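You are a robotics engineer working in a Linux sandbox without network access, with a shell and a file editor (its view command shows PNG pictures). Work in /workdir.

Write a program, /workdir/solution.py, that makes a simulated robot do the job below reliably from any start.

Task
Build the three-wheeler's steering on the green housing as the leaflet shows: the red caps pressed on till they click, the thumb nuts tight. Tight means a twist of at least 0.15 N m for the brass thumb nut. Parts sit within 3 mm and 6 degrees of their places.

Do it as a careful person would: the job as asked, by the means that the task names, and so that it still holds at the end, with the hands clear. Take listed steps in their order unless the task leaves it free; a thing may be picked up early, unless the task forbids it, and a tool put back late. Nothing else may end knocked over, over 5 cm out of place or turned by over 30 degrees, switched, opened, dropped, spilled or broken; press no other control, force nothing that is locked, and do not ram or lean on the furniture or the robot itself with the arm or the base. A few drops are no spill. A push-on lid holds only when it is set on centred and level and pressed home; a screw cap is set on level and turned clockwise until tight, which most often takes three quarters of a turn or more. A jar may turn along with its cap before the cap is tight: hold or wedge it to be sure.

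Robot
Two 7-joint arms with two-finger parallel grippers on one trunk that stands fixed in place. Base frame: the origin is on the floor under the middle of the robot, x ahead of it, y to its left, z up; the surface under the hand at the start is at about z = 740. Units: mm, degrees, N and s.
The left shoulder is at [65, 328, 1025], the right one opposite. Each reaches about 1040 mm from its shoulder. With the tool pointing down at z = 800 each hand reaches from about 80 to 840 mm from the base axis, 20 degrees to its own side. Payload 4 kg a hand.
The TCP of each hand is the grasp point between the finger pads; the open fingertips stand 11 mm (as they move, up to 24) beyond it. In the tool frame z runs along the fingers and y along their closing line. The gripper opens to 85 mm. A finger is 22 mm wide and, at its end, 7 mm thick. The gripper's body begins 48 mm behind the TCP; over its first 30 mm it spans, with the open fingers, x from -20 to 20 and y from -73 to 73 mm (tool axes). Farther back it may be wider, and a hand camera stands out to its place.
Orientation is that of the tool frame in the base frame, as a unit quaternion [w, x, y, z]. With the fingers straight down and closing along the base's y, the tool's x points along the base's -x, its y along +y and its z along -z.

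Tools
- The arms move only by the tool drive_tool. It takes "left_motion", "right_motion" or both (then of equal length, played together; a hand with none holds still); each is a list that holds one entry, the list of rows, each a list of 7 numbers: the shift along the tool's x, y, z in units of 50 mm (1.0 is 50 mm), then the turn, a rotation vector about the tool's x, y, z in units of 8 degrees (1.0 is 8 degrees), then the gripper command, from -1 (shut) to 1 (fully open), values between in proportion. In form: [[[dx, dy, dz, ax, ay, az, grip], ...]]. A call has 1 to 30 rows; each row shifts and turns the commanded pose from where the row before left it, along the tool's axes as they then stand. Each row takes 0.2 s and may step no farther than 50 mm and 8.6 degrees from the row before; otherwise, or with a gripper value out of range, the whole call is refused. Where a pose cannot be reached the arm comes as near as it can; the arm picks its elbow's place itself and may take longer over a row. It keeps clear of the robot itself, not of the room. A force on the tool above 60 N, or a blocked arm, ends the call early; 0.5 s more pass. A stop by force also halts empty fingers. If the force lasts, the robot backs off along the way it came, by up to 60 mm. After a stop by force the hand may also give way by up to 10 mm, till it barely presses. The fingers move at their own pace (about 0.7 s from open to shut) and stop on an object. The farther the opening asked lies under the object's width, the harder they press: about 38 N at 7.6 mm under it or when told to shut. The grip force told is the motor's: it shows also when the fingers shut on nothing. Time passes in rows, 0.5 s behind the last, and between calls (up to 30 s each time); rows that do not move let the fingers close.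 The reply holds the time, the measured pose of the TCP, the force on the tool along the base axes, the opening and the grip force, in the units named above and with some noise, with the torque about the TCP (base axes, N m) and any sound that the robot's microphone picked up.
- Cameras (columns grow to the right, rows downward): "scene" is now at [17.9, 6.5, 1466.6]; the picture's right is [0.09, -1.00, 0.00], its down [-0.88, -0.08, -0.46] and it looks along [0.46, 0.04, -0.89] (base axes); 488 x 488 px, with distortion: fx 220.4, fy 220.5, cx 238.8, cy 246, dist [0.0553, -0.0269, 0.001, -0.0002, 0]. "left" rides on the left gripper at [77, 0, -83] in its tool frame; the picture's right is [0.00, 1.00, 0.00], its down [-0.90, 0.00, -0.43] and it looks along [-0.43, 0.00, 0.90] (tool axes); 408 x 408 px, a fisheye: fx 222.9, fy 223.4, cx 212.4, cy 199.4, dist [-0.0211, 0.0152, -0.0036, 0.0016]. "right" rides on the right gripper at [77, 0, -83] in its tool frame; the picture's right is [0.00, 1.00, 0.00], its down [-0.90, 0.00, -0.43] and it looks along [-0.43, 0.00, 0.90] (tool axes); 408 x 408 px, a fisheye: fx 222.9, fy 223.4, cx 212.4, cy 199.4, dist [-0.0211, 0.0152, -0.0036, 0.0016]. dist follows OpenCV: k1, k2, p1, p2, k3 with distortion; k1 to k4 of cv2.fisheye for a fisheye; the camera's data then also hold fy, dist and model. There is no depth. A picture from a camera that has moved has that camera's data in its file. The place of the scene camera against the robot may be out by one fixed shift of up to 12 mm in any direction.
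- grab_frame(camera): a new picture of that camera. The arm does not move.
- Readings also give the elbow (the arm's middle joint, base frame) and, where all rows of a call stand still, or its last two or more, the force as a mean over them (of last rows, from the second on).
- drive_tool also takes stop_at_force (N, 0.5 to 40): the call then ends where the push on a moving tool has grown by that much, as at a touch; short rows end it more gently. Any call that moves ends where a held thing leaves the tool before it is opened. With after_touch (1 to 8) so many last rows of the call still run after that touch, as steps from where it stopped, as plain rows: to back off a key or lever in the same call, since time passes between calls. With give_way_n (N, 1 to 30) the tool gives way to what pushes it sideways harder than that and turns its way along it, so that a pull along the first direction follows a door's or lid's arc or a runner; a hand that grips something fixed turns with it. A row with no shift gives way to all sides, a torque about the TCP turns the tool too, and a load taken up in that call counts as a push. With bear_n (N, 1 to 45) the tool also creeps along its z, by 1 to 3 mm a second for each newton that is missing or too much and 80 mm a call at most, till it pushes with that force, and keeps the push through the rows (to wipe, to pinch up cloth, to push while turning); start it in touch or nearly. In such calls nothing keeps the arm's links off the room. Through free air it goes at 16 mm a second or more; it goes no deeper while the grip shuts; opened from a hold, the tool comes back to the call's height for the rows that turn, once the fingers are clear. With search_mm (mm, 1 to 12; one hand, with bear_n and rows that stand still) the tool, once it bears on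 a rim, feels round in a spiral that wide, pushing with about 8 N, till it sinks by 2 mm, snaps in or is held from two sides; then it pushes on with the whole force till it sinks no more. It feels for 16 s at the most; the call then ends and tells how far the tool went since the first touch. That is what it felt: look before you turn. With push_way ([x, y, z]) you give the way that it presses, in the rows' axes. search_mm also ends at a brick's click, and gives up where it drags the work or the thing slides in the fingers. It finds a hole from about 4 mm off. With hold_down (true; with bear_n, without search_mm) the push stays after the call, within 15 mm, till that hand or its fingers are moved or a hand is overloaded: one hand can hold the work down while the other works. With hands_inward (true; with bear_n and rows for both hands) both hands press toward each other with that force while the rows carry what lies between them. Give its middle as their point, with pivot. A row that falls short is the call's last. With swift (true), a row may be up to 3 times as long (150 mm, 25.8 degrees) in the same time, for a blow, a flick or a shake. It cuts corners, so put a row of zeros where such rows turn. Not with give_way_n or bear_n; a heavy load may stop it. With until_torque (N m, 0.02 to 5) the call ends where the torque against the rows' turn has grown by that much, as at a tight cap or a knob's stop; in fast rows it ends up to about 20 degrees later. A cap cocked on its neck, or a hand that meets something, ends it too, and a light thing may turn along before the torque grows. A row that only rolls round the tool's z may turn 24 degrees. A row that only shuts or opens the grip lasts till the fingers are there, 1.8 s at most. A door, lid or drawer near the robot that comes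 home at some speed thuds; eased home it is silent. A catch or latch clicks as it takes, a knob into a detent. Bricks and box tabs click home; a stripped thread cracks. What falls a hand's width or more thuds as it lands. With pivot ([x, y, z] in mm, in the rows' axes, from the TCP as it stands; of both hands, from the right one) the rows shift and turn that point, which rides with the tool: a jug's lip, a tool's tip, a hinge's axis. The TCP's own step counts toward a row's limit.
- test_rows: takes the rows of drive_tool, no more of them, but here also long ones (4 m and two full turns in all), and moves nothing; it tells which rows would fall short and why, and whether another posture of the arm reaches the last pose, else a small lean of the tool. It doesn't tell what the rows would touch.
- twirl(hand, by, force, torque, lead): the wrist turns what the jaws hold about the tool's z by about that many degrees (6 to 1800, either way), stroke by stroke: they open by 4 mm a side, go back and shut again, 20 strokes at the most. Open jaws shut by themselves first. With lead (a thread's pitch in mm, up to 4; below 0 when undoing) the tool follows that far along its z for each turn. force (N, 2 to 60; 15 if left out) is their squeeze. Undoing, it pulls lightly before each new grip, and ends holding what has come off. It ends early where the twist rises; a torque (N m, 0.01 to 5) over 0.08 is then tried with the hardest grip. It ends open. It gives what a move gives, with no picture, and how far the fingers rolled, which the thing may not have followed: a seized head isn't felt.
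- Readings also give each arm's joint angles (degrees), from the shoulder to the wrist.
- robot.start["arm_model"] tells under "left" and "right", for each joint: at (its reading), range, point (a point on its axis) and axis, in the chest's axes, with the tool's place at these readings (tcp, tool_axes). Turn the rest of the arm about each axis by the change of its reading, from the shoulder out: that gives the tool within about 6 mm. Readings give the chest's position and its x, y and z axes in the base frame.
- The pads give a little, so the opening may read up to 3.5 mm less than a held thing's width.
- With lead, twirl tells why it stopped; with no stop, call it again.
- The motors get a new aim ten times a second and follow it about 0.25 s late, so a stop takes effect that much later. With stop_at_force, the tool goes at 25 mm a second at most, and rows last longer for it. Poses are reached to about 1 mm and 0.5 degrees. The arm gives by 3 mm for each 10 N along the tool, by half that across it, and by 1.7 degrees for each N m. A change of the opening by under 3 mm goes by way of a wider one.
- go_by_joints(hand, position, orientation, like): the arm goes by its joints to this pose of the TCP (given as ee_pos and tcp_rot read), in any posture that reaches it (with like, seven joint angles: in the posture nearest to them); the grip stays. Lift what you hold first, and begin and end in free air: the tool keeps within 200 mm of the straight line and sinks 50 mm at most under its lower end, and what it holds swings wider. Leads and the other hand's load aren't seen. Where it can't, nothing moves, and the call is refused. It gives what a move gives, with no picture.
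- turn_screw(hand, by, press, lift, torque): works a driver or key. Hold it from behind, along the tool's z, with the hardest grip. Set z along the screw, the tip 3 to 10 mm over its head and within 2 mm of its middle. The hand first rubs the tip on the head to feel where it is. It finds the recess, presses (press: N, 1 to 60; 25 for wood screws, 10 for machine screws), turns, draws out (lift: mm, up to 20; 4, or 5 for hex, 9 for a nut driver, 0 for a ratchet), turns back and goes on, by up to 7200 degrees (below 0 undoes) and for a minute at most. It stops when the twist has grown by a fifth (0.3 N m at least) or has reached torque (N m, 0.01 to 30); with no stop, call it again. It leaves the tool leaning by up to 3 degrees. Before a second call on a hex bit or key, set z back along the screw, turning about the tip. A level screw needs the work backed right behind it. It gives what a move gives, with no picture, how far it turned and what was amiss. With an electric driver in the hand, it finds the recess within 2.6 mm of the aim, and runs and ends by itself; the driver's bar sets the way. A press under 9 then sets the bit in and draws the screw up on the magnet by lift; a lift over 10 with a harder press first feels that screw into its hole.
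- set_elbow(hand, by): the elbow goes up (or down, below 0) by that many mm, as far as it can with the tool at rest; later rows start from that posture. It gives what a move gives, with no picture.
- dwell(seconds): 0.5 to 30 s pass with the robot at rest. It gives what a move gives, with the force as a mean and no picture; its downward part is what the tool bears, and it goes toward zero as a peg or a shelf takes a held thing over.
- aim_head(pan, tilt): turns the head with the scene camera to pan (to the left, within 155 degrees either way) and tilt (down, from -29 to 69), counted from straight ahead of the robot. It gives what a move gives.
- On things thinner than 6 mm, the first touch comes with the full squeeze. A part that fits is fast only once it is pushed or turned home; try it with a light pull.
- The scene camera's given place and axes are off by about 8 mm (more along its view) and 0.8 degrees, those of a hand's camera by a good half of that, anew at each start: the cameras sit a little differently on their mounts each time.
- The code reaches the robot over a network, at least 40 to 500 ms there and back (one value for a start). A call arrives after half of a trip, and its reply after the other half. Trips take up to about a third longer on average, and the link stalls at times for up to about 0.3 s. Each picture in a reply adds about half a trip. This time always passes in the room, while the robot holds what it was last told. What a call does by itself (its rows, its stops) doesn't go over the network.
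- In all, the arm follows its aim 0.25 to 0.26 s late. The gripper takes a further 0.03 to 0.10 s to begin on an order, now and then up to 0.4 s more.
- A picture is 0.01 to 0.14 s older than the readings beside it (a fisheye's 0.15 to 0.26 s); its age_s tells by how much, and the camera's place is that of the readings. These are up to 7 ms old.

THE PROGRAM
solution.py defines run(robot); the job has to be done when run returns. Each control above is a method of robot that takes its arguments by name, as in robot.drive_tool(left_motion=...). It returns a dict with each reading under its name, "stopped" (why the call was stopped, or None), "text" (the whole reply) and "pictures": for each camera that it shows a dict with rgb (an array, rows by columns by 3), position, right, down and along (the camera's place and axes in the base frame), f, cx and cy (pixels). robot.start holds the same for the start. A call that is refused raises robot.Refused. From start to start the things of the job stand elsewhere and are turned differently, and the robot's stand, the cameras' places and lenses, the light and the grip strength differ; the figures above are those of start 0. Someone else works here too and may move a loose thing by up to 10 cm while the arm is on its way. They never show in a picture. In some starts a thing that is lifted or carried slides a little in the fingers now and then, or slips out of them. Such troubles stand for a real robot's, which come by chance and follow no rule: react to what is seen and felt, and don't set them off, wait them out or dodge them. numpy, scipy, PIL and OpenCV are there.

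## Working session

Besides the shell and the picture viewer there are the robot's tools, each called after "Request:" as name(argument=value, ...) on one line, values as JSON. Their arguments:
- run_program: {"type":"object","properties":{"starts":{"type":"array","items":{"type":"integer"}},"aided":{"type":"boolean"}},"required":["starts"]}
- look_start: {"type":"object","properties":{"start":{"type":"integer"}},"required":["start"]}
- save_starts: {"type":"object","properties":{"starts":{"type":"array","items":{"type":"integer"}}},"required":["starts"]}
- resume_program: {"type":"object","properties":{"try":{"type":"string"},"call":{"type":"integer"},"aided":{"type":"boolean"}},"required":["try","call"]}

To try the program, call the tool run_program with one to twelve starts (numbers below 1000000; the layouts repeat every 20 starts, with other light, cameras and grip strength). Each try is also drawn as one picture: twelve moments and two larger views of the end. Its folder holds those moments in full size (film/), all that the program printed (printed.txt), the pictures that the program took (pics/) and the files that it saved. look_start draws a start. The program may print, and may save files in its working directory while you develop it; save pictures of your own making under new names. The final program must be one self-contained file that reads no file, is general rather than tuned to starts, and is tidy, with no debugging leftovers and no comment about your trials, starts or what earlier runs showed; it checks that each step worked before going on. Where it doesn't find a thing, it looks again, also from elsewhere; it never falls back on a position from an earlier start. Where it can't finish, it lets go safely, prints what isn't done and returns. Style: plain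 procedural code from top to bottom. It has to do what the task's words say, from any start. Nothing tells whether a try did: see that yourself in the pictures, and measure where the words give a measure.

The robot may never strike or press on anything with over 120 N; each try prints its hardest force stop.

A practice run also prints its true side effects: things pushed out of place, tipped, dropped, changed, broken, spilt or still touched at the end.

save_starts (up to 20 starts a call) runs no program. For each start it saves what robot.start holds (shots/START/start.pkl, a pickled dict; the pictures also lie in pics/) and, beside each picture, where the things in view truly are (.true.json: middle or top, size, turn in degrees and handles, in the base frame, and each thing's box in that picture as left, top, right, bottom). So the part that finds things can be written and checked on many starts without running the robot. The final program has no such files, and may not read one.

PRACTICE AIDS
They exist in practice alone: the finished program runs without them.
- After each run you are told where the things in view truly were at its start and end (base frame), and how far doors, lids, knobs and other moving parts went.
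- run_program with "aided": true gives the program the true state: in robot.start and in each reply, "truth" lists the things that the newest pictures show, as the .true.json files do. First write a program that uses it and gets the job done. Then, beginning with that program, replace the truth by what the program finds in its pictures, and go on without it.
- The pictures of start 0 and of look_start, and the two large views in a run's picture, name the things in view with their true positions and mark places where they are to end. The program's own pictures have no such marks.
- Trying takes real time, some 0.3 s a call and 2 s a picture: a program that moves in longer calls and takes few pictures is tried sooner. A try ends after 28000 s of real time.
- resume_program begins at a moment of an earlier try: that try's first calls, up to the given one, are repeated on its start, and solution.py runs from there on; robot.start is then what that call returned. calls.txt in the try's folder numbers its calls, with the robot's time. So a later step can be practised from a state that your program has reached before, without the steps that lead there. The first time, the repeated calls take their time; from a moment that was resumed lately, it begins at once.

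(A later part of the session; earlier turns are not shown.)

View /workdir/pics/m.png

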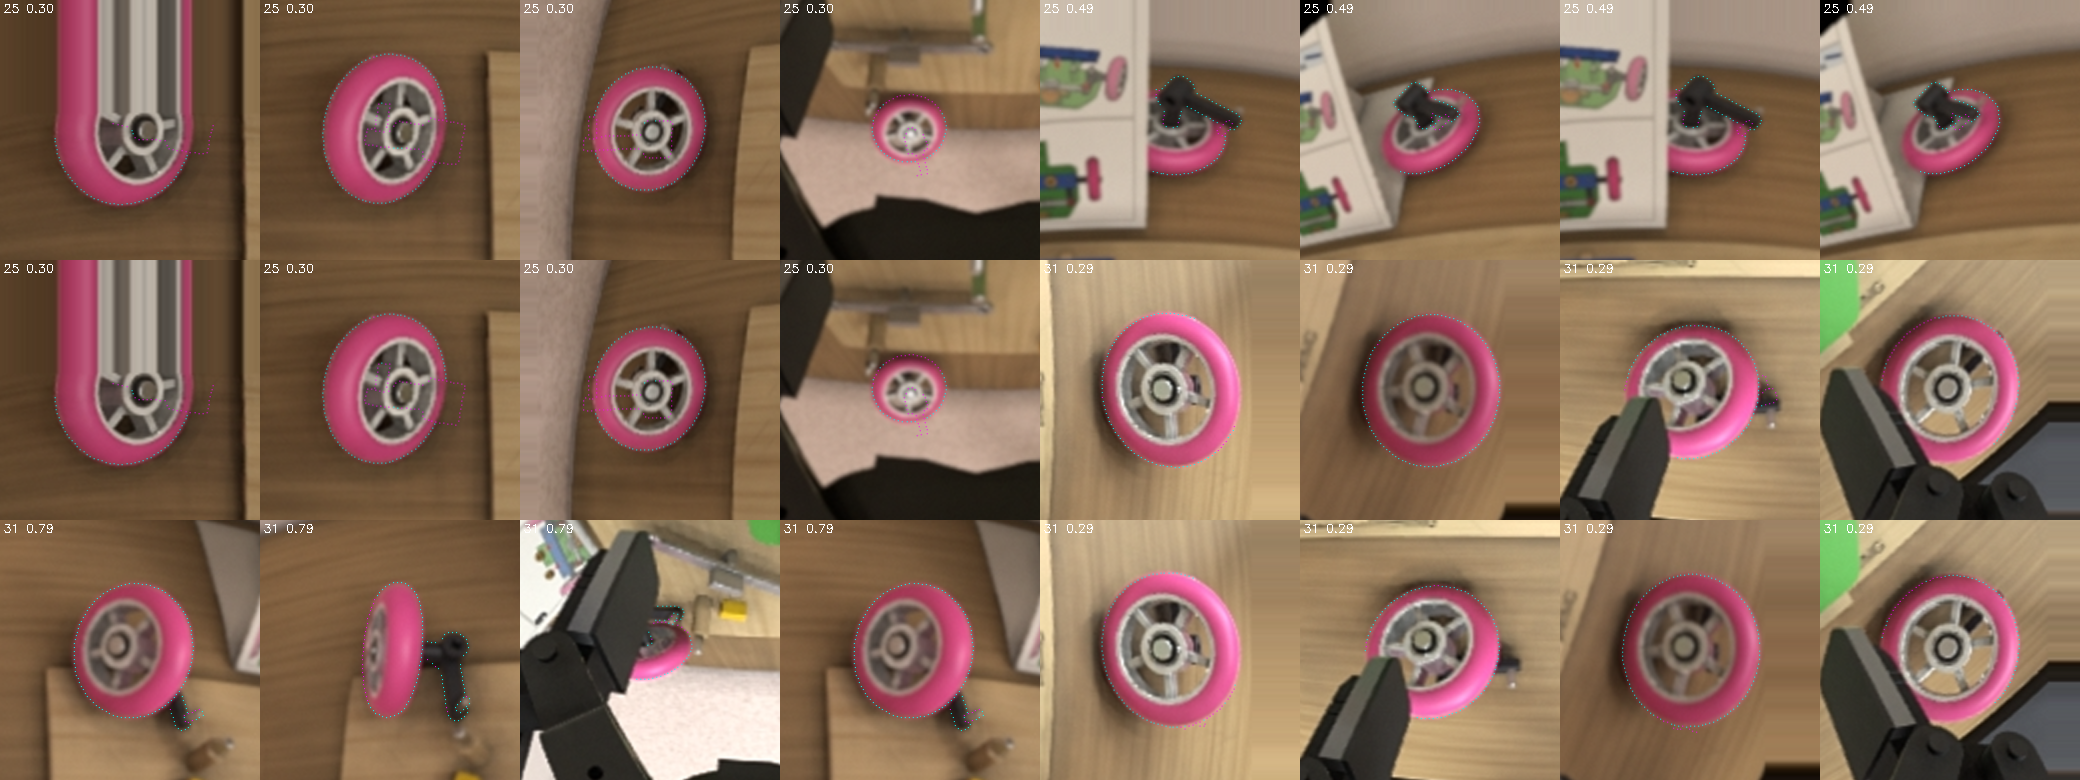

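```bash
cd /workdir && sed -n '/===== rod/,$p' runs/009_start6/printed.txt | cut -c1-330 | head -70
```

```text
===== rod
jgo left [726. 191. 880.] err [ 0.1 -0.1 -0.4] [-0.    0.16 -0.32] [ 0.  0.  1. -1. -1.  0.  1.] 256.9 None
fine 2 [0.  0.3 0.4] [-0.6  0.2 -0.3]
shut t264.0 p[726.0, 191.3, 800.6] F[-0.07, -0.16, 0.14] o10.2 f25.0 
lifted t266.5 p[726.4, 191.1, 881.7] F[0.9, -0.3, 0.0] o10.2 f24.9 
jgo left [536.  86. 880.] err [-0.4 -0.7  0.2] [-0.08 -0.08 -0.16] [ 1. -0.  3. -0. -2. -0.  2.] 269.7 None
fine 3 [-0.6 -0.8 -0.1] [-0.7 -0.1 -0.6]
down t278.8 p[535.4, 86.1, 840.3] F[1.3, 0.5, 3.0] o10.2 f24.8 
  off [-0.6 -0.2 -1.3]
TRUTH [536.0, 86.0, 812.0] -90.0 1 [795.0, 830.0]
===== cap
jgo left [516. 341. 900.] err [-0.1  0.6 -0.2] [ 0.  0. -0.] [ 1.  0.  2. -0. -1. -0.  1.] 285.8 None
fine 3 [-0.1  0.2 -0.4] [0.1 0.6 0.2]
shut t294.9 p[515.9, 341.4, 785.9] F[-0.12, 0.04, -0.18] o14.7 f20.2 
lifted t297.5 p[515.2, 341.0, 901.2] F[1.0, 0.0, -0.7] o14.7 f19.9 
jgo left [536. 154. 900.] err [-0.3 -0.9 -0.1] [ 0.  0. -0.] [ 0.  0.  0. -0.  0. -0.  0.] 299.7 None
fine 3 [0.7 0.4 0.5] [ 0.4  0.1 -0.8]
down t308.5 p[535.6, 154.4, 840.8] F[-0.1, -0.1, 0.8] o14.7 f20.0 heard: snap | stopped in row 10 (left hand): the force on the tool changed by as much as was asked; the commanded pose now lies on the row's line, as far along as the tool got
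  off [-0.4  0.  -0.6]
TRUTH [536.0, 154.0, 821.0] 90.0 2 [815.0, 827.0]
jgo left [ 400  400 1000] err [-0.1  0.   0.3] [ 0.   -0.32 -0.  ] [ 2.  1.  2. -1.  0. -0.  1.] 316.2 None
===== cap
jgo right [ 516. -169.  900.] err [ 0.1  0.  -0.4] [-0.08 -0.08 -0.16] [ 0.  0.  0. -0.  0. -0. -0.] 319.2 None
fine 3 [ 0.1  0.6 -0.1] [-0.1 -0.5 -0.6]
shut t328.3 p[515.9, -168.5, 786.0] F[0.02, -0.18, -0.35] o14.7 f18.9 
lifted t330.9 p[516.8, -168.2, 899.9] F[-0.7, -1.2, -0.2] o14.7 f18.3 
jgo right [536.  18. 900.] err [-0.5  0.  -1. ] [-0.08 -0.08 -0.16] [ 0.  0.  1. -0. -0. -0.  0.] 333.2 None
fine 3 [ 0.3 -0.5 -0.2] [ 0.1 -0.8 -0.2]
down t341.8 p[536.2, 18.4, 840.7] F[-1.3, -0.6, 2.4] o14.7 f18.6 heard: snap
  off [ 0.2 -0.1 -0.8]
TRUTH [536.0, 17.0, 821.0] 90.0 2 [815.0, 827.0]
===== plate
jgo right [726. -27. 890.] err [-0.1 -0.7 -1.2] [ 0.2   0.19 -0.13] [-0.  0. -1. -0.  0. -0.  0.] 348.6 None
fine 3 [-0.6  0.2  0.3] [-0.1 -0.1  0.3]
shut t357.7 p[725.2, -26.7, 788.9] F[0.11, 0.13, 0.28] o31.9 f21.8 
lifted t360.3 p[725.9, -25.5, 889.1] F[-0.1, -0.2, -1.5] o31.9 f21.9 
jgo right [586.  78. 890.] err [0.  0.6 0.3] [ 0.11  0.09 -0.07] [ 1.  0.  3. -0. -3.  0.  2.] 363.0 None
fine 3 [ 0.5 -0.4  0.9] [ 0.8 -0.3  0.5]
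down t372.9 p[586.8, 78.2, 847.7] F[-0.3, 0.6, 0.0] o31.9 f22.5 stopped in row 16 (right hand): the force on the tool changed by as much as was asked; the commanded pose now lies on the row's line, as far along as the tool got
  off [ 0.8 -0.1  0.3]
TRUTH [587.0, 86.0, 825.0] -90.0 0 [821.0, 829.0]
===== nut
jgo right [ 516. -229.  900.] err [-0.4 -0.4  0.1] [0.08 0.08 0.16] [ 1.  0.  1. -0. -1. -0.  1.] 379.9 None
fine 3 [0.4 0.7 0.5] [0.2 0.7 0.1]
shut t389.7 p[516.4, -228.3, 788.4] F[0.19, -0.28, 0.31] o23.8 f14.7 
lifted t392.2 p[515.8, -229.5, 899.3] F[-0.1, 0.2, -1.0] o23.8 f15.1 
jgo right [586.  55. 900.] err [ 0.1  0.3 -0.7] [0.08 0.24 0.16] [-0.  1.  0. -1. -0.  0.  0.] 395.6 None
fine 3 [-0.1 -0.8  0.3] [0.2 0.1 0.6]
down t403.4 p[585.8, 54.4, 863.0] F[1.2, 0.3, 0.6] o23.8 f14.8 stopped in row 7 (right hand): the force on the tool changed by as much as was asked; the commanded pose now lies on the row's line, as far along as the tool got
  off [-0.2 -0.3  6.1]
bear t404.7 p[586.0, 54.5, 863.0] F[-2.86, -1.56, 5.11] o23.8 f15.0 
  off [ 0.  -0.2  6.1]
twirl t475.6 p[586.1, 53.5, 860.8] F[0.02, -0.14, -0.1] o35.9 f0.1 fingers rolled: 930.0 | strokes: 6
  off [ 0.1 -1.2  3.9]
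twirl t548.0 p[586.2, 53.9, 859.5] F[0.09, -0.02, 0.0] o35.9 f0.1 fingers rolled: 920.0 | strokes: 6
  off [ 0.2 -0.8  2.6]
twirl t588.4 p[585.4, 54.6, 858.6] F[0.01, 0.13, 0.09] o35.9 f0.1 fingers rolled: 343.0 | strokes: 4 | stopped: the twist at the wrist rose to the torque asked for
  off [-0.6 -0.1  1.7]
TRUTH [586.0, 54.0, 835.0] 65.0 0 [829.0, 842.0]
jgo right [ 400 -350 1000] err [-0.7 -0.3 -0.3] [ 0.24 -0.24 -0.32] [ 3.  1.  4. -1. -0. -0.  1.] 597.3 None
===== nut
jgo left [516. 401. 900.] err [-0.1 -0.2  0. ] [ 0.    0.   -0.16] [ 1.  0.  1. -0. -1. -0.  1.] 599.3 None
fine 3 [ 0.1  0.5 -0.4] [ 0.6  0.  -0.2]
shut t608.8 p[516.1, 401.6, 788.7] F[0.16, -0.11, -0.2] o23.8 f15.0 
lifted t611.3 p[515.4, 401.1, 901.5] F[1.1, 0.2, -0.8] o23.8 f14.9 
jgo left [586. 119. 900.] err [ 0.2 -0.2  0.3] [ 0.   -0.16 -0.16] [ 0.  0.  1. -0. -0. -0.  1.] 614.2 None
fine 1 [0.  0.  0.7] [ 0.4 -0.7  0.6]
down t619.3 p[586.5, 118.0, 866.5] F[-0.4, -0.2, 0.6] o23.8 f14.5 stopped in row 6 (left hand): the force on the tool changed by as much as was asked; the commanded pose now lies on the row's line, as far along as the tool got
  off [ 0.5 -0.6  9.3]
bear t620.5 p[586.5, 118.2, 863.2] F[-0.94, 0.4, 3.32] o23.8 f14.7 
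```

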